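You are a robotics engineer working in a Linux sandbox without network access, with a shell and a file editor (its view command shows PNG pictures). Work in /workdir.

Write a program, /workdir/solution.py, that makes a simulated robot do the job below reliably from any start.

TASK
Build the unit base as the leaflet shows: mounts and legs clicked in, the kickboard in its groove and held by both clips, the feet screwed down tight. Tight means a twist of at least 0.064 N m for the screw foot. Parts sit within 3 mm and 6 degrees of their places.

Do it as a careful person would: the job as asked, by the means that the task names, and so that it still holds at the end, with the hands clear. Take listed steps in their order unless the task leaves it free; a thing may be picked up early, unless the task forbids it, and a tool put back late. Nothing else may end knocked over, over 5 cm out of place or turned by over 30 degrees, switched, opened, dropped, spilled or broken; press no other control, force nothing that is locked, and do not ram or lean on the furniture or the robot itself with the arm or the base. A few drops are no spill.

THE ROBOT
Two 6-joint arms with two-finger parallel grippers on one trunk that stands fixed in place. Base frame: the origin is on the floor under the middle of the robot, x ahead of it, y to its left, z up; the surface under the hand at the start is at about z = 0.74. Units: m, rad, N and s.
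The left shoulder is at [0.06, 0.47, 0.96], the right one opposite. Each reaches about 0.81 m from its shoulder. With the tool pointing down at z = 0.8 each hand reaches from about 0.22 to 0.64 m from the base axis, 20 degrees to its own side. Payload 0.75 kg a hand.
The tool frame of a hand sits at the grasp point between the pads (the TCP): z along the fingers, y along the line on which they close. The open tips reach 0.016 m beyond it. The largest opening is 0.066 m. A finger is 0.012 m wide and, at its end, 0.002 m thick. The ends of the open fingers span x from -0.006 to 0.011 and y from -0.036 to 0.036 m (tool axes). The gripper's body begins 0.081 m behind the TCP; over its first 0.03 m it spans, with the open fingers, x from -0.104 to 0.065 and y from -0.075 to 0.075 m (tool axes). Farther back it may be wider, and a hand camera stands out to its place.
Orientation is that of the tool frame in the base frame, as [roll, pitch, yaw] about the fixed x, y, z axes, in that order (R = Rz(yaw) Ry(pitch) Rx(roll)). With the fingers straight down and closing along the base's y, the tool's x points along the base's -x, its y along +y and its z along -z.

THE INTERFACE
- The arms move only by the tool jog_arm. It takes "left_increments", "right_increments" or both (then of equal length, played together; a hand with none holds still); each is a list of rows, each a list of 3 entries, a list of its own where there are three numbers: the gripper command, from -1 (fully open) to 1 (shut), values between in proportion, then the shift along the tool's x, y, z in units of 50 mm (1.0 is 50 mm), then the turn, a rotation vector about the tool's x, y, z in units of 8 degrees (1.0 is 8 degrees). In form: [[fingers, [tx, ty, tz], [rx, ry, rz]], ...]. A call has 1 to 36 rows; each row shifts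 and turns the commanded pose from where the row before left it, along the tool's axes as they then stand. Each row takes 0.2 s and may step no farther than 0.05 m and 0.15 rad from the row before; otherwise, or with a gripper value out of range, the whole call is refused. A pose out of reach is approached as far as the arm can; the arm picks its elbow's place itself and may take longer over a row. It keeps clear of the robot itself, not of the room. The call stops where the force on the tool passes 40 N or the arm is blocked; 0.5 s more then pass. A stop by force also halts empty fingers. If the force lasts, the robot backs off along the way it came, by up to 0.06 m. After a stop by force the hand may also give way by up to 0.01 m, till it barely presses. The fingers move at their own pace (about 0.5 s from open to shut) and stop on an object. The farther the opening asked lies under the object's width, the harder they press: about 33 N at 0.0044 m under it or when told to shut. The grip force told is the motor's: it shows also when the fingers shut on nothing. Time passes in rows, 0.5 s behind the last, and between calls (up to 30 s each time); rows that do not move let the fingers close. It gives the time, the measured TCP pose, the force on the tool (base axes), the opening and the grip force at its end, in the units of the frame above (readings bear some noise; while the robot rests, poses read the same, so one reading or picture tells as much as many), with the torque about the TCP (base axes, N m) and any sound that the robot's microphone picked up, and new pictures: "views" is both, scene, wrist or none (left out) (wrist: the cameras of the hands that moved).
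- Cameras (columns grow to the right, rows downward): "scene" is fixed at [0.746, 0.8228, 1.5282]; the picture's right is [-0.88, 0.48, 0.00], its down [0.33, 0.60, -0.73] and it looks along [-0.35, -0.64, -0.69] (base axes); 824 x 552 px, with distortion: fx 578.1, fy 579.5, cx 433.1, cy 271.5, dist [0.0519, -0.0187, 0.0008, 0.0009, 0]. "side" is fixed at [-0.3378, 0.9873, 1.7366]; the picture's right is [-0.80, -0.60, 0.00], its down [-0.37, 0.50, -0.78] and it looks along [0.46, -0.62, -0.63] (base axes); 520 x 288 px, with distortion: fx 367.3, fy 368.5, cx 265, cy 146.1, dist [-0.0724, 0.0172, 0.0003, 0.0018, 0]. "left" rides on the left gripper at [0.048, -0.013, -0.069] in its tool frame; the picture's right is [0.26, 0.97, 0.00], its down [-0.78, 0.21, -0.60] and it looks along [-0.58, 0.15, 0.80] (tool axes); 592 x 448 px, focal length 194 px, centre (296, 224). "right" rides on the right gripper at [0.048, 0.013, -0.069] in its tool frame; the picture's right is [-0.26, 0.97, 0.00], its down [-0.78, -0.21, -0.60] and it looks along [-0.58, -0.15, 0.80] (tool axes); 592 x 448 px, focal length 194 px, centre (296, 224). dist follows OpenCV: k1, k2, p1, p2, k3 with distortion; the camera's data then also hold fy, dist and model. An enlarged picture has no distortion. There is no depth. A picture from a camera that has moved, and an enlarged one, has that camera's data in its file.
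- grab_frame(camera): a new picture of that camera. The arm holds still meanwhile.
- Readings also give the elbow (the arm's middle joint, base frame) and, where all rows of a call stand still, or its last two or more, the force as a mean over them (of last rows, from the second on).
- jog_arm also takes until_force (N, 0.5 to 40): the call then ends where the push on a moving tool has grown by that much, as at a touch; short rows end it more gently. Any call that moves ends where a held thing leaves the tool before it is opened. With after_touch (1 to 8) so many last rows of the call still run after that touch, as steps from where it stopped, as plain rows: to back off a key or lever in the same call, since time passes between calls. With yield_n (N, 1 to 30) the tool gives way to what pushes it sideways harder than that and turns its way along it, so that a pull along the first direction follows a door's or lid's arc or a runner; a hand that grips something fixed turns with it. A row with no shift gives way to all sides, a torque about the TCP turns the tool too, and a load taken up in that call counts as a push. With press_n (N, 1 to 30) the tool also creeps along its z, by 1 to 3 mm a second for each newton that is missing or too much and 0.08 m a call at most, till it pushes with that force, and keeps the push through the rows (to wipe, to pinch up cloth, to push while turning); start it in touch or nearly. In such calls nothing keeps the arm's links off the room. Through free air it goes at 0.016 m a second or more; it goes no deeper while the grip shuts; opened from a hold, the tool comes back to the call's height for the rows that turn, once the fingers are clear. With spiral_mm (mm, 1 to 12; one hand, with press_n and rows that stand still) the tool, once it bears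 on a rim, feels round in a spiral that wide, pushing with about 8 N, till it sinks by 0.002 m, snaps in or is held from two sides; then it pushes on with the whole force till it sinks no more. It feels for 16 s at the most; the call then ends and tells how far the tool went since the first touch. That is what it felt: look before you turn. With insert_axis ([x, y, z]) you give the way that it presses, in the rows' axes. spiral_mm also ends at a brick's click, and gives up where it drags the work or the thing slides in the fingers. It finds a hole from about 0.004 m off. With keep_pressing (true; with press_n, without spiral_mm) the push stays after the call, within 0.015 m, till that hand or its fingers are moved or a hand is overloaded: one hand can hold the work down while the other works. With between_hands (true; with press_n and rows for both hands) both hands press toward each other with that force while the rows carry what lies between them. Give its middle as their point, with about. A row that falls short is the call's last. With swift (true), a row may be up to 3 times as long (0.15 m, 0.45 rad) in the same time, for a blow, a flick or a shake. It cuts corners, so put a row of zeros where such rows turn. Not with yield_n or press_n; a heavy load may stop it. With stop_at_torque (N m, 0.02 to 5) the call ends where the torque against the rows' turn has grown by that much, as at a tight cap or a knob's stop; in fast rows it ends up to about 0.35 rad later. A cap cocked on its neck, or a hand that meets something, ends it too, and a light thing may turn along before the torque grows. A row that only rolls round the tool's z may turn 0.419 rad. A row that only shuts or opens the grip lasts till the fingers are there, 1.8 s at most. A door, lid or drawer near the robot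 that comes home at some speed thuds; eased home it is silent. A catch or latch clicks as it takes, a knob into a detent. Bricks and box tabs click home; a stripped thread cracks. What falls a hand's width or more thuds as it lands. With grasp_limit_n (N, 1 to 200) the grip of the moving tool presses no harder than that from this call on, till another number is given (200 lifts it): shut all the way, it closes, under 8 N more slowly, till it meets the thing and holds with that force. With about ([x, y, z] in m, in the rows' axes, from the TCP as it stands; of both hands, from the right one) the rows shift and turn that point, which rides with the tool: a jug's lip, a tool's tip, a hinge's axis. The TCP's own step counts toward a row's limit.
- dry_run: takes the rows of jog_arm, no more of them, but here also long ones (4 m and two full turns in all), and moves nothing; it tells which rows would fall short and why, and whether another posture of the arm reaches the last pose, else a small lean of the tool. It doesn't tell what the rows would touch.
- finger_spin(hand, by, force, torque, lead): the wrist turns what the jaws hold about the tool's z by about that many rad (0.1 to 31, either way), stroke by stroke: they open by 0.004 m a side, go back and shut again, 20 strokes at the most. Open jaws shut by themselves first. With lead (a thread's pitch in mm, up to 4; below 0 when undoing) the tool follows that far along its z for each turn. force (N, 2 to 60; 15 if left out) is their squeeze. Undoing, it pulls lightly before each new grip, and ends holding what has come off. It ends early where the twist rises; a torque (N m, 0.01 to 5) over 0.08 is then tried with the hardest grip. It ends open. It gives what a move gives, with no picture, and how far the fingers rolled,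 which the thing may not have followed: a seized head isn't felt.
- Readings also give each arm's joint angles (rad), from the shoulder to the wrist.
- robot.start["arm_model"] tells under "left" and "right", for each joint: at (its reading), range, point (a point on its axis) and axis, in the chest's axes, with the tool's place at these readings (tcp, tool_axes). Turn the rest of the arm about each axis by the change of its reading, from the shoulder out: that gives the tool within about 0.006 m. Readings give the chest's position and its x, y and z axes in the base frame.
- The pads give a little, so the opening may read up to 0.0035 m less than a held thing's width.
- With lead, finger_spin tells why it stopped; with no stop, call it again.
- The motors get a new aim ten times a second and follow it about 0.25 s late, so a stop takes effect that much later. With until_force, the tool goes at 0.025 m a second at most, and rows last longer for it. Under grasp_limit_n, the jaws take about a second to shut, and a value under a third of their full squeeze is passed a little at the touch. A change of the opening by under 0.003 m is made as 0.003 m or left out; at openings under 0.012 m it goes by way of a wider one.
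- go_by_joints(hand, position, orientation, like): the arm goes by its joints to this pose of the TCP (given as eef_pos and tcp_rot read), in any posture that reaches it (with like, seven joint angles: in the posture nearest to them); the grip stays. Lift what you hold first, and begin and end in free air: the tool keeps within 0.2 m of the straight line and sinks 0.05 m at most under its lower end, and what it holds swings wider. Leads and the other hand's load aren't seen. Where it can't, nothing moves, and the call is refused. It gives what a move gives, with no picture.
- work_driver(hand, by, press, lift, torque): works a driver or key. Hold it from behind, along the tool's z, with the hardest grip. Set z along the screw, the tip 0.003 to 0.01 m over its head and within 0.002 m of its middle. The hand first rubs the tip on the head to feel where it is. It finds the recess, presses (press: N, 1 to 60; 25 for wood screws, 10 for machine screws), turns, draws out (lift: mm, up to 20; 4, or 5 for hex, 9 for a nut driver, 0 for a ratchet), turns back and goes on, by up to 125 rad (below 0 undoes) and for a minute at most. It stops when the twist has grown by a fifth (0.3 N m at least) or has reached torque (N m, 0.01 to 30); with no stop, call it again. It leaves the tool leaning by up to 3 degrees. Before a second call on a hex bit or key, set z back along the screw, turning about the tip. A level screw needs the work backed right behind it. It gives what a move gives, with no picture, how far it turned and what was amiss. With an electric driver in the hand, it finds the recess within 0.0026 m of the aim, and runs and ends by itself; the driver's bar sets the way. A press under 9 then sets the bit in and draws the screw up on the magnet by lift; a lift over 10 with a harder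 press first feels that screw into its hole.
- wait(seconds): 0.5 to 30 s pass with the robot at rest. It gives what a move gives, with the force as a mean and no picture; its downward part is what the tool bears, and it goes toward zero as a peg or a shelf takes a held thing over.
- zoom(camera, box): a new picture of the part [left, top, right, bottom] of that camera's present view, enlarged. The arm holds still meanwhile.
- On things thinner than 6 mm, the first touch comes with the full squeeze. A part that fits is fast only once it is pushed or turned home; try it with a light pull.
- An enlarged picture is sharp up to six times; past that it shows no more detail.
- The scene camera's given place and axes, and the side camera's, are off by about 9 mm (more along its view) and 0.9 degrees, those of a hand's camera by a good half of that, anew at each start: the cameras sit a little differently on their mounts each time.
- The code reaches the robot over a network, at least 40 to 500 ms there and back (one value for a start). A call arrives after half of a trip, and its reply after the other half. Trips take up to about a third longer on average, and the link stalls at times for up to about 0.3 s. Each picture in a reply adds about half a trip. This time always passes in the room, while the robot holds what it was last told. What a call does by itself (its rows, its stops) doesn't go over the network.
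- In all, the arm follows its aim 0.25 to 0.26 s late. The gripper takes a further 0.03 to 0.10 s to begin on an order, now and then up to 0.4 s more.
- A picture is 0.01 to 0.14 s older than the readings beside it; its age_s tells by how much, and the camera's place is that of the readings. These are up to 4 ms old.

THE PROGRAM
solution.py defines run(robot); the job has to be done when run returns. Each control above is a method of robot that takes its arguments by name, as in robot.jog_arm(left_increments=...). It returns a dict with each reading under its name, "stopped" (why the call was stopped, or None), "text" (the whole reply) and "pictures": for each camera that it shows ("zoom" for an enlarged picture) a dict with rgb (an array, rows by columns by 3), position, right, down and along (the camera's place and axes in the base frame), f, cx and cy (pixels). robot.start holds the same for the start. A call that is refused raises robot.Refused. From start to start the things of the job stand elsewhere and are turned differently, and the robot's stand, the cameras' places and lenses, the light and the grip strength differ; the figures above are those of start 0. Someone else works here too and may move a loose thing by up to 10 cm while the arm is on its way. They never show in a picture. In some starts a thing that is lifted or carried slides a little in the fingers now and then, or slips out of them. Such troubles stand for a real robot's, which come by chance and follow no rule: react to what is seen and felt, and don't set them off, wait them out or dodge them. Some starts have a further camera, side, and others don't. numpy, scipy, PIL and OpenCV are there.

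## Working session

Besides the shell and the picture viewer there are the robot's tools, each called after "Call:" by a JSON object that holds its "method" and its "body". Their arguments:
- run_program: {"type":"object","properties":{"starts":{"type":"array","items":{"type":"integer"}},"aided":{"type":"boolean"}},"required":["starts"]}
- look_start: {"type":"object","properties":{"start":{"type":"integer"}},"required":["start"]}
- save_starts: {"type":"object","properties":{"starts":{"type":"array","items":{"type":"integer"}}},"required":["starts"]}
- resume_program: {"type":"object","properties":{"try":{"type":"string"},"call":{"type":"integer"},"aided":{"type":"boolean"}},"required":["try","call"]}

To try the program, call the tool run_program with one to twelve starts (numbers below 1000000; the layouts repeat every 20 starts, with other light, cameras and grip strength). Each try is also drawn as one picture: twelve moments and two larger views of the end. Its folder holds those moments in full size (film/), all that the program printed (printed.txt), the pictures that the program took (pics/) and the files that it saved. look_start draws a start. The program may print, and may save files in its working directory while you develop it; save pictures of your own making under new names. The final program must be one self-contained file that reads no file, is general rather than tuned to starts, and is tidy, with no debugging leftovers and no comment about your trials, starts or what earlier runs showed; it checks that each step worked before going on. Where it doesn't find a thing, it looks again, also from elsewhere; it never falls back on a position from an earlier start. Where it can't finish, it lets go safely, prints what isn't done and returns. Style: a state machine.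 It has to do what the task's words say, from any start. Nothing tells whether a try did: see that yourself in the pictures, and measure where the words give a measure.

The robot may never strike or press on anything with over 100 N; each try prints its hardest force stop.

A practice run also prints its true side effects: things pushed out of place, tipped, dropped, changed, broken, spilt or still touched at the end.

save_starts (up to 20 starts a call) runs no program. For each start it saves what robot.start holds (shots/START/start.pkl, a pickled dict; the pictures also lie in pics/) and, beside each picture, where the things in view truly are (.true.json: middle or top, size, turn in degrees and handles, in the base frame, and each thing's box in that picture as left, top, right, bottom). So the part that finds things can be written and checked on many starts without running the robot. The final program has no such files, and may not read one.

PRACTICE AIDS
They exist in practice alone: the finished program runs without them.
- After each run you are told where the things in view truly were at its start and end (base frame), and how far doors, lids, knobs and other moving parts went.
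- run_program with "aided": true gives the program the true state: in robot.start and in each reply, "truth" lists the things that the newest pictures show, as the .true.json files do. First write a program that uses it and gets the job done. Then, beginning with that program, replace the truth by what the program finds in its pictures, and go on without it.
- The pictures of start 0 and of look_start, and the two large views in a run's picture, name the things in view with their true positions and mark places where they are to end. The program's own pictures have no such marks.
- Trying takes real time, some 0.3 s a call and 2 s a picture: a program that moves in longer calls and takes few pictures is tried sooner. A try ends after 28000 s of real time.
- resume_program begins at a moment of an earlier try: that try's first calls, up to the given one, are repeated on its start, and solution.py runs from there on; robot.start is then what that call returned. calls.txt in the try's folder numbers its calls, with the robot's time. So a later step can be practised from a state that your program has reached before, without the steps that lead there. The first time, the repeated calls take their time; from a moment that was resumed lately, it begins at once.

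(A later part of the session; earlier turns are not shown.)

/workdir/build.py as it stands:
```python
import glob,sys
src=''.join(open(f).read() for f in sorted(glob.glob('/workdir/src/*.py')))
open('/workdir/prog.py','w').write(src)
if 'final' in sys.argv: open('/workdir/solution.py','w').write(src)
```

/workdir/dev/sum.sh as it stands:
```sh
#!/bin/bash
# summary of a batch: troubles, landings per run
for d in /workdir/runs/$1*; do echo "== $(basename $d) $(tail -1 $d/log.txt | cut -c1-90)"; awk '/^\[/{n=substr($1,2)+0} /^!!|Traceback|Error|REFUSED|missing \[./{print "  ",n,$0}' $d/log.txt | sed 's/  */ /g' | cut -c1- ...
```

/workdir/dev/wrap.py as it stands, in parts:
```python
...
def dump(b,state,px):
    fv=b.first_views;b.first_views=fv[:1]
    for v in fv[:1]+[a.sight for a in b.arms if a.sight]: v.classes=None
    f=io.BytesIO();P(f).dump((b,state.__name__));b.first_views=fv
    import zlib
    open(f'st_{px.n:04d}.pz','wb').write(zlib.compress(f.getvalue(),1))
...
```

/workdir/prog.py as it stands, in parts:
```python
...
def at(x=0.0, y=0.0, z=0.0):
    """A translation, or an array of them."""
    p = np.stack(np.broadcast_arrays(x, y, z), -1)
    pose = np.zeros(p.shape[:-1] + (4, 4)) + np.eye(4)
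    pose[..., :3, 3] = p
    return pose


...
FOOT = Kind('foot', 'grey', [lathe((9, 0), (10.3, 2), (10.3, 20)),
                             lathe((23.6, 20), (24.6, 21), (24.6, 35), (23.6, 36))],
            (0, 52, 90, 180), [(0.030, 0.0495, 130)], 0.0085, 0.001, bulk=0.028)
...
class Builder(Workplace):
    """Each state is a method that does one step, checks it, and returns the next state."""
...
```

```bash
cd /workdir && grep -E "TRIAL|trouble" runs/044_start147/log.txt | cut -c1-140
```

```text
TRIAL 0 dy 0.1 dz 1.8 yaw -0.49 pitch 0.62 h 0.4 moved 0.0
TRIAL 1 dy -1.1 dz -0.3 yaw 0.45 pitch -0.12 h -0.9 moved 0.0
TRIAL 2 dy 0.3 dz -1.9 yaw 0.35 pitch 0.05 h 0.0 moved 0.0
TRIAL 3 dy -1.0 dz 1.2 yaw -0.27 pitch -0.06 h 0.9 moved 0.0
TRIAL 4 dy -2.2 dz -0.4 yaw -0.41 pitch -0.33 h 0.4 moved 0.0
TRIAL 5 dy 1.5 dz -0.9 yaw -0.02 pitch 0.66 h -0.3 moved 84.4
TRIAL 6 dy 2.8 dz 0.9 yaw 0.06 pitch -0.31 h -1.4 moved 0.0
TRIAL 7 dy -2.0 dz 1.9 yaw 0.02 pitch -0.53 h -1.0 moved 0.0
TRIAL 8 dy 0.7 dz 1.1 yaw 0.16 pitch 0.57 h -0.6 moved 0.0
TRIAL 9 dy -2.8 dz 0.1 yaw -0.06 pitch -0.60 h -0.2 moved 0.0
TRIAL 10 dy 0.8 dz 1.4 yaw 0.13 pitch -0.33 h -0.1 moved 0.0
TRIAL 11 dy 2.0 dz 0.0 yaw 0.01 pitch 0.35 h -0.6 moved 0.0
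TRIAL 12 dy -2.1 dz 1.3 yaw 0.25 pitch 0.39 h 0.2 moved 0.0
TRIAL 13 dy -1.9 dz 1.2 yaw -0.42 pitch -0.58 h -1.2 moved 0.0
TRIAL 14 dy 2.1 dz 1.4 yaw 0.52 pitch -0.04 h -1.6 moved 0.0
TRIAL 15 dy -1.4 dz -2.0 yaw 0.20 pitch 0.30 h 2.7 moved 0.0
TRIAL 16 dy 2.0 dz -0.9 yaw -0.39 pitch 0.19 h -0.4 moved 0.0
TRIAL 17 dy 1.8 dz 1.9 yaw -0.48 pitch -0.02 h -1.2 moved 0.0
TRIAL 18 dy 2.4 dz -0.3 yaw 0.12 pitch -0.65 h -0.8 moved 0.0
TRIAL 19 dy 1.0 dz 1.7 yaw 0.45 pitch 0.53 h -0.3 moved 0.0
TRIAL 20 dy 1.0 dz -1.0 yaw 0.37 pitch -0.40 h 0.1 moved 0.0
TRIAL 21 dy 2.0 dz -1.7 yaw 0.45 pitch -0.46 h -0.4 moved 0.0
TRIAL 22 dy -0.7 dz -0.7 yaw 0.26 pitch -0.44 h 1.0 moved 0.0
TRIAL 23 dy -0.6 dz -2.0 yaw -0.33 pitch -0.11 h 2.7 moved 0.0
TRIAL 24 dy -2.4 dz 0.5 yaw -0.16 pitch 0.31 h 1.0 moved 0.0
TRIAL 25 dy 0.9 dz -0.3 yaw 0.51 pitch 0.18 h -0.2 moved 0.0
TRIAL 26 dy 1.9 dz -0.6 yaw 0.06 pitch -0.42 h -0.2 moved 0.0
TRIAL 27 dy 3.0 dz -1.0 yaw -0.33 pitch -0.59 h -0.7 moved 0.0
TRIAL 28 dy -1.5 dz 1.1 yaw 0.27 pitch -0.51 h -0.0 moved 0.0
TRIAL 29 dy -0.7 dz -0.3 yaw 0.23 pitch -0.06 h 2.8 moved 0.0
TRIAL 30 dy 0.5 dz 1.4 yaw 0.31 pitch -0.19 h 0.2 moved 0.0
TRIAL 31 dy -0.3 dz -0.5 yaw -0.54 pitch -0.41 h 0.2 moved 0.0
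TRIAL 32 dy -1.3 dz -0.7 yaw -0.26 pitch 0.11 h 2.7 moved 0.0
TRIAL 33 dy 2.8 dz 1.1 yaw 0.40 pitch 0.36 h -0.6 moved 0.0
TRIAL 34 dy 0.6 dz 1.7 yaw 0.26 pitch 0.00 h -0.1 moved 0.0
TRIAL 35 dy -2.5 dz -0.0 yaw -0.39 pitch -0.51 h 1.6 moved 0.0
TRIAL 36 dy 0.0 dz 1.1 yaw -0.28 pitch 0.37 h -0.3 moved 0.0
TRIAL 37 dy 0.2 dz -1.4 yaw 0.64 pitch -0.14 h -0.0 moved 0.0
TRIAL 38 dy -1.2 dz 1.4 yaw -0.52 pitch 0.32 h -0.3 moved 0.0
TRIAL 39 dy -1.9 dz -0.4 yaw -0.37 pitch 0.47 h 2.6 moved 0.0
TRIAL 40 dy -0.7 dz 1.9 yaw 0.17 pitch 0.27 h 0.6 moved 1.0
TRIAL 41 dy 0.1 dz -0.8 yaw -0.14 pitch 0.61 h 1.1 moved 0.0
TRIAL 42 dy -1.8 dz 2.0 yaw 0.36 pitch -0.19 h 0.0 moved 0.0
TRIAL 43 dy 0.8 dz -0.5 yaw -0.16 pitch 0.01 h -0.2 moved 0.0
TRIAL 44 dy -2.9 dz -0.0 yaw 0.65 pitch -0.30 h -1.2 moved 0.0
```

```bash
cd /workdir && grep -E -A8 "TRIAL (4|5|6|0|41) " runs/044_start147/log.txt | cut -c1-200; tail -12 runs/044_start147/calls.txt | cut -c1-200
```

```text
TRIAL 0 dy 0.1 dz 1.8 yaw -0.49 pitch 0.62 h 0.4 moved 0.0
   n 816 floor [367.  18. 749. -93.   0.] kb [254.  24. 801. -93.   8.] F [-0.1 -0.5  0.6] rel [ -0.    4.5  -2.5 149.9   9.6  -2.8]
   n 817 floor [367.  18. 749. -93.   0.] kb [254.  23. 799. -93.   8.] F [-0.9  0.8  0.5] rel [  0.5   4.6  -3.8 150.    7.7  -2.4]
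   n 818 floor [367.  18. 749. -93.   0.] kb [253.  24. 798. -93.   8.] F [ 4.5 -5.3 -0.6] rel [  0.3   3.9  -5.  155.1   9.9  -2.5]
   n 819 floor [367.  18. 749. -93.   0.] kb [259.  23. 797. -93.   0.] F [-3.1  7.7 -0.1] rel [ 0.1  1.8 -6.3 10.9  8.6 -3.4]
   n 820 floor [367.  18. 749. -93.   0.] kb [259.  23. 797. -93.   0.] F [-2.6  8.4 -0.1] rel [ 0.5  1.9 -6.3  7.8  9.4 -3.6]
   n 821 floor [367.  18. 749. -93.   0.] kb [259.  26. 814. -93.   1.] F [ 0.1  0.2 -7. ] rel [-3.6  1.2 10.3 -7.7 30.3 -4.5]
   settle [ 0.46  0.87 -0.11] trim [ 1.95 -8.2   8.19  7.08 -2.25  0.65] calls 1
   height -0.5 xy [0.2 5.2] F [-1.   0.7  7.1]
--
TRIAL 4 dy -2.2 dz -0.4 yaw -0.41 pitch -0.33 h 0.4 moved 0.0
   n 880 floor [367.  18. 749. -93.   0.] kb [253.  25. 800. -94.   8.] F [-0.1 -0.5 -0.7] rel [ -0.4   3.8  -3.6 153.5  -6.4  -0.3]
   n 881 floor [367.  18. 749. -93.   0.] kb [253.  25. 799. -94.   8.] F [-0.6  1.9 -1.1] rel [ -1.1   3.9  -4.5 152.2  -4.3  -0.1]
   n 882 floor [367.  18. 749. -93.   0.] kb [253.  26. 798. -93.   9.] F [ 5.  -6.4 -1.9] rel [ -1.1   3.9  -5.8 161.2  -8.8   1.8]
   n 883 floor [367.  18. 749. -93.   0.] kb [259.  25. 797. -93.   0.] F [-1.   4.5 -1.1] rel [-1.3  1.8 -7.3 10.4 -1.1  0.2]
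   n 884 floor [367.  18. 749. -93.   0.] kb [259.  25. 797. -93.   0.] F [-2.7  8.2  1.6] rel [-1.1  1.9 -7.4  6.3 -3.2  2.4]
   n 885 floor [367.  18. 749. -93.   0.] kb [259.  28. 814. -93.   1.] F [ 1.2 -0.1 -7.3] rel [-5.3  1.   8.9 -5.6 11.7 -0.8]
   settle [ 0.01  0.34 -0.78] trim [ -1.64 -16.44  26.78   6.31 -14.13  -7.17] calls 1
   height -1.8 xy [-0.2  5.5] F [-0.1 -0.3  5.5]
--
TRIAL 5 dy 1.5 dz -0.9 yaw -0.02 pitch 0.66 h -0.3 moved 84.4
   n 894 floor [367.  18. 749. -93.   0.] kb [256.  23. 801. -93.   8.] F [-0.1 -0.3  5.5] rel [ -0.2   7.   -2.7 150.7   9.9   5.6]
   n 895 floor [367.  18. 749. -93.   0.] kb [256.  23. 801. -93.   8.] F [-1.5  0.4 -3.4] rel [ -0.2   7.   -2.7 150.7   9.9   5.6]
   n 896 floor [367.  18. 749. -93.   0.] kb [253.  23. 800. -93.   8.] F [ 3.6 -3.5 -1.5] rel [  0.2   3.9  -3.7 154.8  11.8  -2.4]
   n 897 floor [359. -66. 749. -94.   0.] kb [257.  22. 797. -94.   0.] F [-2.8  5.7 -1.6] rel [ 0.2  0.1 -7.   1.7 15.7 -1.6]
   n 898 floor [359. -66. 749. -94.   0.] kb [258.  22. 797. -94.   0.] F [-4.8  8.6  0. ] rel [ 1.2  0.5 -7.3  0.6 12.7 -3.3]
   n 899 floor [359. -66. 749. -94.   0.] kb [258.  23. 815. -94.   1.] F [-0.8 -0.6 -7.2] rel [-1.  -0.2 10.2 -9.9 30.6 -7.4]
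   fit f0902_04_exp_kickboard 91 1.00 d [-0.  -0.  -0.3] [-0.  -0.5  0.1]
   fit f0903_05_exp_floor 75 0.97 d [-0.  -0.6 -0.2] [-0.  -0.   0.6]
--
TRIAL 6 dy 2.8 dz 0.9 yaw 0.06 pitch -0.31 h -1.4 moved 0.0
   n 914 floor [359. -66. 749. -94.   0.] kb [250. -59. 802. -93.   8.] F [ 0.3 -1.   0.9] rel [ -0.1   8.6  -2.4 149.2  -4.3   7.7]
   n 915 floor [359. -66. 749. -94.   0.] kb [250. -58. 802. -93.   8.] F [-0.2 -2.9  3.3] rel [ -0.2   8.8  -3.1 149.3  -4.6   7.8]
   n 916 floor [359. -66. 749. -94.   0.] kb [247. -59. 801. -93.   9.] F [ 4.2 -9.8  1. ] rel [  0.7   6.2  -3.6 161.   -5.6   5.3]
   n 917 floor [359. -66. 749. -94.   0.] kb [251. -60. 797. -94.   0.] F [-5.2 12.9 -3. ] rel [ 0.8  2.3 -8.   5.1 -3.4  3.1]
   n 918 floor [359. -66. 749. -94.   0.] kb [252. -61. 797. -94.   0.] F [-5.6 12.5 -1.6] rel [ 2.1  3.  -8.   1.6 -3.8  0.5]
   n 919 floor [359. -66. 749. -94.   0.] kb [253. -58. 812. -94.   1.] F [-0.2 -1.6 -6.5] rel [-1.5  2.6  6.9 -6.3 15.2 -0.8]
   settle [-0.03  0.86  0.24] trim [ -6.47 -24.69  53.45   7.69 -31.36 -14.86] calls 2
   height -4.7 xy [-0.4  5.2] F [ 0.7  1.5 -0.9]
--
TRIAL 41 dy 0.1 dz -0.8 yaw -0.14 pitch 0.61 h 1.1 moved 0.0
   n 1500 floor [358. -66. 749. -94.   0.] kb [246. -61. 800. -94.   8.] F [-1.5  2.6  1. ] rel [  0.4   4.7  -4.1 151.3   6.9   2.3]
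   n 1501 floor [358. -66. 749. -94.   0.] kb [245. -61. 799. -94.   8.] F [-1.7  1.6  0.3] rel [  0.5   4.2  -5.3 149.3   7.1   2.5]
   n 1502 floor [358. -66. 749. -94.   0.] kb [245. -61. 798. -94.   9.] F [  4.5 -10.9   0.9] rel [  0.7   4.   -5.6 160.2   2.4   1.4]
   n 1503 floor [358. -66. 749. -94.   0.] kb [250. -62. 797. -94.   0.] F [-3.3 13.1  0.3] rel [ 0.6  1.7 -7.2  4.3 12.8  3.1]
   n 1504 floor [358. -66. 749. -94.   0.] kb [250. -62. 797. -94.   0.] F [-5.1 13.9  0.1] rel [ 1.1  1.6 -7.3  2.3 12.8  3.9]
   n 1505 floor [358. -66. 749. -94.   0.] kb [250. -58. 810. -93.   1.] F [-0.2 -3.  -6.6] rel [-4.3  0.2  5.4 -9.3 33.4 -0.6]
   settle [-0.4   0.87 -1.8 ] trim [-39.8  -36.51  74.72  32.19   6.58 -39.95] calls 5
   height -4.7 xy [-0.4  5.8] F [-0.4  0.7 -0.5]
1864 2923.4 s grab_frame
1865 2924.9 s jog_arm
1866 2925.2 s grab_frame
1867 2927.6 s jog_arm
1868 2927.9 s grab_frame
1869 2933.1 s jog_arm
1870 2933.4 s grab_frame
1871 2934.8 s jog_arm
1872 2935.0 s grab_frame
1873 2937.4 s jog_arm
1874 2937.7 s grab_frame
1875 2938.1 s grab_frame
```

```bash
cd /workdir && python3 - <<'EOF'
import json
code='''
if name=='tighten' and 'a' not in mem:
    mem['a']=1
    sk=Builder.stroke
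    def st(arm,left,twists,sk=sk,b=b,mem=mem):
        r=sk(arm,left,twists)
        if r and 'a2' not in mem:
            mem['a2']=1;b.floor=at(0.009,-0.009)@b.floor;log('INJECTED floor belief shift')
        return r
    Builder.stroke=staticmethod(st)
feet=[s for s in b.seats if s.kind is FOOT and s.done]
if name=='choose' and len(feet)==2 and 'b' not in mem:
    mem['b']=1;feet[-1].done=False;b.pending=[feet[-1]];state=b.recover
'''
json.dump({"until":"b.troubles>12 or px.n>3200","inject":{"413":code,"412":code}},open('dev/cfg.json','w'))
EOF
python3 build.py; cat solution.py
```

```text
import sys; sys.path.insert(0,'/workdir')
from dev.wrap import run
```

Call:
{"method": "run_program", "body": {"starts": [413,433,400,412,414,418]}}

```text
start 413: the program ran to its end; ended at 2642 s after 1568 calls; force stops 0; side effects: none; picture: runs/045_start413/film.png
truly, at the start (base frame, m): unit floor middle [0.432, 0.016, 0.749], turned 177.0 degrees; kickboard middle [0.467, 0.211, 0.789], turned 175.0 degrees; kickboard clip middle [0.267, 0.327, 0.748], turned -68.0 degrees; kickboard clip middle [0.307, 0.405, 0.748], turned -71.0 degrees; leg mount middle [0.483, 0.399, 0.764], turned -88.0 degrees; unit leg middle [0.265, -0.217, 0.782], turned -116.0 degrees; screw foot middle [0.665, -0.393, 0.758], turned 11.0 degrees; leg mount middle [0.485, 0.313, 0.764], turned -88.0 degrees; unit leg middle [0.381, -0.221, 0.758], turned -5.0 degrees; screw foot middle [0.291, -0.414, 0.758], turned -141.0 degrees; leg mount middle [0.444, 0.509, 0.757], turned -3.0 degrees; unit leg middle [0.492, -0.224, 0.758], turned -129.0 degrees; screw foot middle [0.619, -0.307, 0.758], turned -59.0 degrees; leg mount middle [0.571, 0.315, 0.764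], turned -88.0 degrees; unit leg middle [0.552, -0.228, 0.782], turned -84.0 degrees; screw foot middle [0.272, -0.327, 0.758], turned 137.0 degrees
truly, at the end (base frame, m): unit floor middle [0.35, 0.027, 0.749], turned 178.0 degrees; kickboard middle [0.352, 0.135, 0.797], turned 178.0 degrees; kickboard clip middle [0.452, 0.1, 0.822], turned 179.0 degrees; kickboard clip middle [0.252, 0.106, 0.822], turned 179.0 degrees; leg mount middle [0.247, -0.06, 0.765], turned -136.0 degrees; unit leg middle [0.447, -0.066, 0.805], turned -150.0 degrees; screw foot middle [0.252, 0.098, 0.845], turned 61.0 degrees; leg mount middle [0.452, 0.092, 0.765], turned -80.0 degrees; unit leg middle [0.252, 0.098, 0.805], turned -168.0 degrees; screw foot middle [0.452, 0.092, 0.845], turned 123.0 degrees; leg mount middle [0.447, -0.066, 0.765], turned -77.0 degrees; unit leg middle [0.452, 0.092, 0.805], turned -40.0 degrees; screw foot middle [0.447, -0.066, 0.845], turned -26.0 degrees; leg mount middle [0.252, 0.098, 0.765], turned -128.0 degrees; unit leg middle [0.247, -0.06, 0.805], turned -44.0 degrees; screw foot middle [0.247, -0.06, 0.845], turned 140.0 degrees
done 15/15 troubles 1 calls 1568 t 2642 real 2895 cpu 133

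start 433: the program ran to its end; ended at 2730 s after 1606 calls; force stops 0; side effects: none; picture: runs/045_start433/film.png
truly, at the start (base frame, m): unit floor middle [0.432, 0.016, 0.749], turned 177.0 degrees; kickboard middle [0.467, 0.211, 0.789], turned 175.0 degrees; kickboard clip middle [0.267, 0.327, 0.748], turned -68.0 degrees; kickboard clip middle [0.307, 0.405, 0.748], turned -71.0 degrees; leg mount middle [0.483, 0.399, 0.764], turned -88.0 degrees; unit leg middle [0.265, -0.217, 0.782], turned -116.0 degrees; screw foot middle [0.665, -0.393, 0.758], turned 11.0 degrees; leg mount middle [0.485, 0.313, 0.764], turned -88.0 degrees; unit leg middle [0.381, -0.221, 0.758], turned -5.0 degrees; screw foot middle [0.291, -0.414, 0.758], turned -141.0 degrees; leg mount middle [0.444, 0.509, 0.757], turned -3.0 degrees; unit leg middle [0.492, -0.224, 0.758], turned -129.0 degrees; screw foot middle [0.619, -0.307, 0.758], turned -59.0 degrees; leg mount middle [0.571, 0.315, 0.764], turned -88.0 degrees; unit leg middle [0.552, -0.228, 0.782], turned -84.0 degrees; screw foot middle [0.272, -0.327, 0.758], turned 137.0 degrees
truly, at the end (base frame, m): unit floor middle [0.344, -0.001, 0.749], turned -178.0 degrees; kickboard middle [0.339, 0.107, 0.797], turned -178.0 degrees; kickboard clip middle [0.441, 0.077, 0.822], turned -177.0 degrees; kickboard clip middle [0.241, 0.07, 0.822], turned -178.0 degrees; leg mount middle [0.247, -0.095, 0.765], turned -146.0 degrees; unit leg middle [0.447, -0.088, 0.805], turned -147.0 degrees; screw foot middle [0.442, 0.07, 0.845], turned 88.0 degrees; leg mount middle [0.442, 0.07, 0.765], turned -72.0 degrees; unit leg middle [0.242, 0.063, 0.805], turned -34.0 degrees; screw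 foot middle [0.447, -0.088, 0.845], turned -107.0 degrees; leg mount middle [0.447, -0.088, 0.765], turned -68.0 degrees; unit leg middle [0.442, 0.07, 0.805], turned -71.0 degrees; screw foot middle [0.242, 0.063, 0.845], turned -5.0 degrees; leg mount middle [0.242, 0.063, 0.765], turned -120.0 degrees; unit leg middle [0.247, -0.095, 0.805], turned -36.0 degrees; screw foot middle [0.247, -0.095, 0.845], turned 142.0 degrees
done 15/15 troubles 1 calls 1606 t 2730 real 3034 cpu 122

start 400: the program ran to its end; ended at 3334 s after 1616 calls; force stops 0; side effects: none; picture: runs/045_start400/film.png
truly, at the start (base frame, m): unit floor middle [0.391, 0.105, 0.749], turned -90.0 degrees; kickboard middle [0.398, 0.316, 0.789], turned 178.0 degrees; kickboard clip middle [0.386, 0.453, 0.748], turned -15.0 degrees; kickboard clip middle [0.259, 0.396, 0.748], turned 172.0 degrees; leg mount middle [0.365, 0.593, 0.757], turned 29.0 degrees; unit leg middle [0.261, -0.11, 0.758], turned -125.0 degrees; screw foot middle [0.609, -0.205, 0.758], turned 141.0 degrees; leg mount middle [0.478, 0.414, 0.764], turned -92.0 degrees; unit leg middle [0.366, -0.128, 0.782], turned -105.0 degrees; screw foot middle [0.519, -0.376, 0.758], turned 63.0 degrees; leg mount middle [0.567, 0.496, 0.764], turned -92.0 degrees; unit leg middle [0.467, -0.109, 0.758], turned -126.0 degrees; screw foot middle [0.301, -0.334, 0.758], turned -62.0 degrees; leg mount middle [0.564, 0.41, 0.764], turned -92.0 degrees; unit leg middle [0.586, -0.113, 0.758], turned 15.0 degrees; screw foot middle [0.294, -0.255, 0.758], turned -175.0 degrees
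truly, at the end (base frame, m): unit floor middle [0.351, 0.019, 0.749], turned -87.0 degrees; kickboard middle [0.243, 0.013, 0.797], turned -87.0 degrees; kickboard clip middle [0.27, 0.114, 0.822], turned -87.0 degrees; kickboard clip middle [0.281, -0.085, 0.822], turned -87.0 degrees; leg mount middle [0.289, -0.085, 0.765], turned -58.0 degrees; unit leg middle [0.446, -0.076, 0.805], turned -14.0 degrees; screw foot middle [0.278, 0.115, 0.845], turned -172.0 degrees; leg mount middle [0.435, 0.124, 0.765], turned -107.0 degrees; unit leg middle [0.289, -0.085, 0.805], turned -86.0 degrees; screw foot middle [0.446, -0.076, 0.845], turned 102.0 degrees; leg mount middle [0.278, 0.115, 0.765], turned -141.0 degrees; unit leg middle [0.435, 0.124, 0.805], turned -136.0 degrees; screw foot middle [0.435, 0.124, 0.845], turned -132.0 degrees; leg mount middle [0.446, -0.076, 0.765], turned -130.0 degrees; unit leg middle [0.278, 0.115, 0.805], turned -167.0 degrees; screw foot middle [0.289, -0.085, 0.845], turned -158.0 degrees
done 15/15 troubles 0 calls 1616 t 3333 real 3566 cpu 130

start 412: the program ran to its end; ended at 2786 s after 1626 calls; force stops 0; side effects: none; picture: runs/045_start412/film.png
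truly, at the start (base frame, m): unit floor middle [0.424, 0.122, 0.749], turned -89.0 degrees; kickboard middle [0.425, 0.327, 0.789], turned -177.0 degrees; kickboard clip middle [0.298, 0.514, 0.748], turned -8.0 degrees; kickboard clip middle [0.326, 0.418, 0.748], turned -63.0 degrees; leg mount middle [0.46, 0.531, 0.764], turned -88.0 degrees; unit leg middle [0.282, -0.086, 0.758], turned -166.0 degrees; screw foot middle [0.581, -0.305, 0.758], turned -26.0 degrees; leg mount middle [0.463, 0.445, 0.764], turned -88.0 degrees; unit leg middle [0.331, -0.133, 0.758], turned 3.0 degrees; screw foot middle [0.607, -0.21, 0.758], turned -107.0 degrees; leg mount middle [0.68, 0.35, 0.757], turned -63.0 degrees; unit leg middle [0.499, -0.094, 0.758], turned -126.0 degrees; screw foot middle [0.283, -0.286, 0.758], turned 67.0 degrees; leg mount middle [0.549, 0.448, 0.764], turned -88.0 degrees; unit leg middle [0.591, -0.133, 0.758], turned 86.0 degrees; screw foot middle [0.368, -0.411, 0.758], turned -91.0 degrees
truly, at the end (base frame, m): unit floor middle [0.343, 0.019, 0.749], turned -90.0 degrees; kickboard middle [0.235, 0.021, 0.797], turned -90.0 degrees; kickboard clip middle [0.267, -0.08, 0.822], turned -92.0 degrees; kickboard clip middle [0.269, 0.12, 0.822], turned -92.0 degrees; leg mount middle [0.276, 0.12, 0.765], turned -114.0 degrees; unit leg middle [0.275, -0.08, 0.805], turned -159.0 degrees; screw foot middle [0.434, 0.118, 0.845], turned 66.0 degrees; leg mount middle [0.434, 0.118, 0.765], turned -99.0 degrees; unit leg middle [0.276, 0.12, 0.805], turned -60.0 degrees; screw foot middle [0.276, 0.12, 0.845], turned -52.0 degrees; leg mount middle [0.433, -0.082, 0.765], turned -12.0 degrees; unit leg middle [0.434, 0.118, 0.805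], turned -94.0 degrees; screw foot middle [0.275, -0.08, 0.845], turned 73.0 degrees; leg mount middle [0.275, -0.08, 0.765], turned -143.0 degrees; unit leg middle [0.433, -0.082, 0.805], turned -91.0 degrees; screw foot middle [0.433, -0.082, 0.845], turned -78.0 degrees
done 15/15 troubles 0 calls 1626 t 2786 real 3112 cpu 134

start 414: the program ran to its end; ended at 3221 s after 1624 calls; force stops 0; side effects: none; picture: runs/045_start414/film.png
truly, at the start (base frame, m): unit floor middle [0.482, 0.107, 0.749], turned -86.0 degrees; kickboard middle [0.411, 0.316, 0.789], turned -177.0 degrees; kickboard clip middle [0.329, 0.566, 0.748], turned -32.0 degrees; kickboard clip middle [0.324, 0.45, 0.748], turned -21.0 degrees; leg mount middle [0.438, 0.494, 0.764], turned -85.0 degrees; unit leg middle [0.301, -0.05, 0.758], turned 82.0 degrees; screw foot middle [0.508, -0.339, 0.759], turned 27.0 degrees; leg mount middle [0.445, 0.408, 0.764], turned -85.0 degrees; unit leg middle [0.376, -0.092, 0.758], turned -138.0 degrees; screw foot middle [0.294, -0.285, 0.758], turned 91.0 degrees; leg mount middle [0.705, 0.569, 0.757], turned -75.0 degrees; unit leg middle [0.464, -0.115, 0.782], turned -116.0 degrees; screw foot middle [0.345, -0.208, 0.758], turned 64.0 degrees; leg mount middle [0.708, 0.373, 0.757], turned -36.0 degrees; unit leg middle [0.62, -0.21, 0.758], turned -130.0 degrees; screw foot middle [0.542, -0.126, 0.758], turned -41.0 degrees
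truly, at the end (base frame, m): unit floor middle [0.334, 0.012, 0.749], turned -84.0 degrees; kickboard middle [0.227, 0.0, 0.797], turned -84.0 degrees; kickboard clip middle [0.249, 0.103, 0.822], turned -83.0 degrees; kickboard clip middle [0.27, -0.096, 0.822], turned -82.0 degrees; leg mount middle [0.256, 0.104, 0.765], turned -128.0 degrees; unit leg middle [0.413, 0.121, 0.805], turned -91.0 degrees; screw foot middle [0.256, 0.104, 0.845], turned 159.0 degrees; leg mount middle [0.277, -0.095, 0.765], turned -128.0 degrees; unit leg middle [0.256, 0.104, 0.805], turned -48.0 degrees; screw foot middle [0.434, -0.078, 0.845], turned 85.0 degrees; leg mount middle [0.413, 0.121, 0.765], turned -52.0 degrees; unit leg middle [0.277, -0.095, 0.805], turned -105.0 degrees; screw foot middle [0.277, -0.095, 0.845], turned 78.0 degrees; leg mount middle [0.434, -0.078, 0.765], turned -42.0 degrees; unit leg middle [0.434, -0.078, 0.805], turned -71.0 degrees; screw foot middle [0.413, 0.121, 0.845], turned -87.0 degrees
done 15/15 troubles 0 calls 1624 t 3221 real 3459 cpu 126

start 418: the program ran to its end; ended at 4917 s after 2222 calls; force stops 0; side effects: lg leg on the floor; picture: runs/045_start418/film.png
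truly, at the start (base frame, m): unit floor middle [0.492, -0.046, 0.749], turned -86.0 degrees; kickboard middle [0.465, 0.171, 0.789], turned 173.0 degrees; kickboard clip middle [0.285, 0.434, 0.748], turned -108.0 degrees; kickboard clip middle [0.364, 0.282, 0.748], turned -129.0 degrees; leg mount middle [0.459, 0.357, 0.764], turned -96.0 degrees; unit leg middle [0.314, -0.309, 0.758], turned 120.0 degrees; screw foot middle [0.339, -0.483, 0.758], turned 14.0 degrees; leg mount middle [0.45, 0.271, 0.764], turned -96.0 degrees; unit leg middle [0.286, -0.138, 0.782], turned -67.0 degrees; screw foot middle [0.65, -0.374, 0.758], turned -162.0 degrees; leg mount middle [0.519, 0.472, 0.757], turned 47.0 degrees; unit leg middle [0.442, -0.275, 0.782], turned -75.0 degrees; screw foot middle [0.515, -0.351, 0.762], turned -90.0 degrees; leg mount middle [0.718, 0.303, 0.757], turned -121.0 degrees; unit leg middle [0.615, -0.26, 0.758], turned -169.0 degrees; screw foot middle [0.456, -0.53, 0.758], turned -162.0 degrees
truly, at the end (base frame, m): unit floor middle [0.449, -0.03, 0.749], turned -84.0 degrees; kickboard middle [0.465, 0.171, 0.789], turned 173.0 degrees; kickboard clip middle [0.285, 0.434, 0.748], turned -108.0 degrees; kickboard clip middle [0.364, 0.282, 0.748], turned -129.0 degrees; leg mount middle [0.548, -0.121, 0.765], turned -170.0 degrees; unit leg middle [0.06, -0.394, 0.018], turned -66.0 degrees; screw foot middle [0.339, -0.483, 0.758], turned 14.0 degrees; leg mount middle [0.529, 0.078, 0.765], turned -88.0 degrees; unit leg middle [0.391, -0.136, 0.805], turned -80.0 degrees; screw foot middle [0.65, -0.374, 0.758], turned -162.0 degrees; leg mount middle [0.372, 0.063, 0.765], turned -3.0 degrees; unit leg middle [0.548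, -0.121, 0.805], turned -63.0 degrees; screw foot middle [0.515, -0.351, 0.762], turned -90.0 degrees; leg mount middle [0.391, -0.136, 0.765], turned 141.0 degrees; unit leg middle [0.372, 0.063, 0.805], turned -85.0 degrees; screw foot middle [0.456, -0.53, 0.758], turned -162.0 degrees
done 7/15 troubles 13 calls 2222 t 4916 real 4596 cpu 360
```

```bash
cd /workdir; bash dev/sum.sh 045; grep -n "INJECTED" runs/045_*/log.txt; grep -E "^\[|^!!|part |missing|\*" runs/045_start418/log.txt | awk 'NR>40' | cut -c1-170 | head -120
```

```text
== 045_start400 done 15/15 troubles 0 calls 1616 t 3333 real 3566 cpu 130
 101 missing []
== 045_start412 done 15/15 troubles 0 calls 1626 t 2786 real 3112 cpu 134
 101 missing []
== 045_start413 done 15/15 troubles 1 calls 1568 t 2642 real 2895 cpu 133
 98 missing []
 534 !! carry: right arm: stopped in row 13 (right hand): the held thing left the tool; the commanded pose is now the measured one
 543 missing []
== 045_start414 done 15/15 troubles 0 calls 1624 t 3221 real 3459 cpu 126
 98 missing []
== 045_start418 done 7/15 troubles 13 calls 2222 t 4916 real 4596 cpu 360
 98 missing []
 691 !! insert: the leg does not go in
 760 !! check: the leg is not in its seat
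 816 missing ['leg']
 848 missing ['leg']
 910 !! search_seats: a leg is not to be seen
 1139 missing ['leg']
 1201 !! search_seats: a leg is not to be seen
 1246 missing ['leg']
 1308 !! search_seats: a leg is not to be seen
 1356 missing ['leg']
 1419 !! search_seats: a leg is not to be seen
 1463 missing ['leg']
 1525 !! search_seats: a leg is not to be seen
 1570 missing ['leg']
 1632 !! search_seats: a leg is not to be seen
 1677 missing ['leg']
 1739 !! search_seats: a leg is not to be seen
 1787 missing ['leg']
 1849 !! search_seats: a leg is not to be seen
 1899 missing ['leg']
 1961 !! search_seats: a leg is not to be seen
 2013 missing ['leg']
 2075 !! search_seats: a leg is not to be seen
 2119 missing ['leg']
 2181 !! search_seats: a leg is not to be seen
== 045_start433 done 15/15 troubles 1 calls 1606 t 2730 real 3034 cpu 122
 98 missing []
 339 !! examine: the mount is not where it was
 357 missing []
runs/045_start412/log.txt:562:INJECTED floor belief shift
runs/045_start412/log.txt:618:INJECTED
runs/045_start413/log.txt:553:INJECTED floor belief shift
runs/045_start413/log.txt:611:INJECTED
[273 t615 r612 c59] release 
[277 t621 r619 c59] choose 
[277 t621 r619 c59] check 
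[283 t628 r625 c59] choose 
[283 t628 r626 c60] examine left mount at [714. 298. 739.] tilt 0 lean 40/40 w 0.041 -> seat[100. -68. -11.]
[293 t650 r644 c61] pick left mount at [714. 298. 740.] tilt 0 lean 39/40 w 0.041 -> seat[100. -68. -11.]
[306 t675 r665 c61] carry left mount at [714. 298. 740.] tilt 0 lean 39/40 w 0.041 -> seat[100. -68. -11.]
[312 t688 r683 c61] insert 
[320 t705 r702 c61] press 
   * 322 ['heard: snap'] None
[322 t708 r706 c61] release 
[326 t715 r713 c61] choose 
[326 t715 r713 c61] check 
[332 t723 r721 c62] choose 
[332 t723 r722 c62] examine left mount at [454. 354. 747.] tilt 0 lean 9/10 w 0.041 -> station tilt 0[  0. -55.  -0.]
[342 t746 r739 c63] pick left mount at [454. 354. 747.] tilt 0 lean 10/10 w 0.041 -> station tilt 0[ -0. -55.  -0.]
[356 t776 r764 c64] carry left mount at [454. 354. 748.] tilt 0 lean 9/10 w 0.041 -> station tilt 0[ -0. -55.  -0.]
[362 t787 r780 c64] set_down 
[367 t798 r792 c64] release 
[371 t805 r797 c64] choose 
[371 t805 r797 c64] examine right mount at [387. -37. 757.] tilt 0 lean 10/10 w 0.041 -> seat[100.  90. -11.]
[382 t833 r820 c65] pick right mount at [387. -37. 757.] tilt 0 lean 10/10 w 0.041 -> seat[100.  90. -11.]
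[398 t864 r845 c65] carry right mount at [388. -37. 757.] tilt 0 lean 9/10 w 0.041 -> seat[100.  90. -11.]
[404 t873 r857 c65] insert 
[412 t891 r876 c66] press 
   * 415 ['heard: snap'] None
[415 t895 r882 c66] release 
[419 t902 r888 c66] choose 
[419 t902 r888 c66] check 
[425 t909 r895 c66] choose 
[425 t909 r896 c67] examine right leg at [ 278. -139.  740.] tilt 0 lean 0/0 w 0.032 -> seat[100. -68.   5.]
[434 t929 r911 c68] pick right leg at [ 277. -140.  739.] tilt 0 lean 0/0 w 0.032 -> seat[100. -68.   4.]
[446 t955 r930 c68] carry right leg at [ 278. -139.  739.] tilt 0 lean 0/0 w 0.032 -> seat[100. -68.   4.]
[453 t963 r942 c68] insert 
[458 t974 r954 c68] press 
   * 460 ['heard: snap'] None
[460 t977 r958 c68] release 
[464 t983 r964 c68] choose 
[464 t983 r964 c69] check 
[470 t990 r972 c69] choose 
[470 t990 r973 c70] examine right leg at [ 433. -279.  740.] tilt 0 lean 10/9 w 0.032 -> seat[100.  90.   4.]
[478 t1005 r985 c71] pick right leg at [ 433. -278.  740.] tilt 0 lean 10/9 w 0.032 -> seat[100.  90.   4.]
[489 t1026 r1002 c71] carry right leg at [ 433. -278.  739.] tilt 0 lean 10/9 w 0.032 -> seat[100.  90.   4.]
[496 t1034 r1016 c71] insert 
[505 t1054 r1038 c71] press 
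[511 t1063 r1053 c71] release 
[515 t1070 r1060 c71] choose 
[515 t1070 r1060 c71] check 
[521 t1077 r1067 c72] choose 
[521 t1077 r1067 c72] regrip 
[536 t1105 r1092 c72] press 
   * 541 ['heard: snap'] None
[541 t1113 r1104 c72] release 
[545 t1119 r1111 c72] choose 
[545 t1119 r1111 c72] check 
[551 t1127 r1118 c72] choose 
[551 t1127 r1119 c74] examine right leg at [ 284. -274.  758.] tilt 90 lean 30/59 w 0.032 -> station tilt 0[ -0. -55.  -0.]
[560 t1146 r1135 c76] pick right leg at [ 284. -274.  757.] tilt 89 lean 29/59 w 0.032 -> station tilt 0[  0. -55.  -0.]
[575 t1179 r1162 c76] carry right leg at [ 284. -274.  757.] tilt 89 lean 29/59 w 0.032 -> station tilt 0[  0. -55.  -0.]
[580 t1193 r1184 c76] choose 
[580 t1193 r1184 c76] carry right leg at [ 284. -274.  757.] tilt 89 lean 39/50 w 0.032 -> seat[-100.  -68.    4.]
[587 t1201 r1198 c77] insert 
[594 t1218 r1221 c77] carry right leg at [ 284. -274.  757.] tilt 89 lean 39/50 w 0.032 -> seat[-100.  -68.    4.]
[601 t1225 r1233 c77] insert 
[609 t1244 r1262 c77] carry right leg at [ 284. -274.  757.] tilt 89 lean 39/50 w 0.032 -> seat[-100.  -68.    4.]
[616 t1251 r1274 c78] insert 
[624 t1270 r1303 c78] carry right leg at [ 284. -274.  757.] tilt 89 lean 39/50 w 0.032 -> seat[-100.  -68.    4.]
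[631 t1276 r1315 c78] insert 
[639 t1296 r1343 c78] carry right leg at [ 284. -274.  757.] tilt 89 lean 39/50 w 0.032 -> seat[-100.  -68.    4.]
[646 t1302 r1355 c78] insert 
[654 t1322 r1382 c79] carry right leg at [ 284. -274.  757.] tilt 89 lean 39/50 w 0.032 -> seat[-100.  -68.    4.]
[661 t1328 r1394 c79] insert 
[669 t1348 r1423 c79] carry right leg at [ 284. -274.  757.] tilt 89 lean 39/50 w 0.032 -> seat[-100.  -68.    4.]
[676 t1354 r1435 c79] insert 
[684 t1374 r1464 c80] carry right leg at [ 284. -274.  757.] tilt 89 lean 39/50 w 0.032 -> seat[-100.  -68.    4.]
[691 t1381 r1477 c80] insert 
!! insert: the leg does not go in
[699 t1400 r1505 c80] recover 
[702 t1412 r1522 c80] find_floor 
[705 t1419 r1533 c80] choose 
[705 t1419 r1533 c81] carry right leg at [ 284. -274.  757.] tilt 89 lean 39/50 w 0.032 -> seat[-100.  -68.    4.]
[713 t1437 r1562 c81] insert 
[721 t1457 r1591 c81] carry right leg at [ 284. -274.  757.] tilt 89 lean 38/51 w 0.032 -> seat[-100.  -68.    4.]
[728 t1464 r1604 c82] insert 
[735 t1479 r1626 c82] carry right leg at [ 284. -274.  757.] tilt 89 lean 40/49 w 0.032 -> seat[-100.  -68.    4.]
[742 t1486 r1639 c82] insert 
[750 t1505 r1662 c82] press 
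[756 t1512 r1674 c82] release 
   * 760 ['heard: thud, thud'] None
[760 t1519 r1682 c82] choose 
[760 t1519 r1682 c82] check 
!! check: the leg is not in its seat
[809 t1614 r1763 c86] recover 
[813 t1626 r1772 c86] find_floor 
[816 t1635 r1779 c86] choose 
[816 t1635 r1779 c86] survey 
   part foot [ 505. -356.  762.] 0
   part foot [ 329. -486.  759.] 0
   part foot [ 639. -379.  759.] 0
   part leg [ 606. -265.  758.] 90
   part foot [ 446. -533.  758.] 0
   part clip [288. 430. 748.] 0
   part clip [365. 275. 748.] 0
   part kickboard [461. 171. 788.] 0
   missing ['leg']
[848 t1716 r1853 c96] survey 
   part foot [ 505. -356.  762.] 0
   part foot [ 329. -486.  759.] 0
   part foot [ 639. -379.  759.] 0
   part leg [ 606. -265.  758.] 90
   part foot [ 446. -533.  758.] 0
   part clip [288. 430. 748.] 0
   part clip [365. 275. 748.] 0
   part kickboard [461. 171. 788.] 0
   missing ['leg']
[910 t1871 r1995 c111] search_seats 
!! search_seats: a leg is not to be seen
[997 t2051 r2143 c118] recover 
[1001 t2062 r2151 c118] find_floor 
[1004 t2070 r2157 c118] choose 
```

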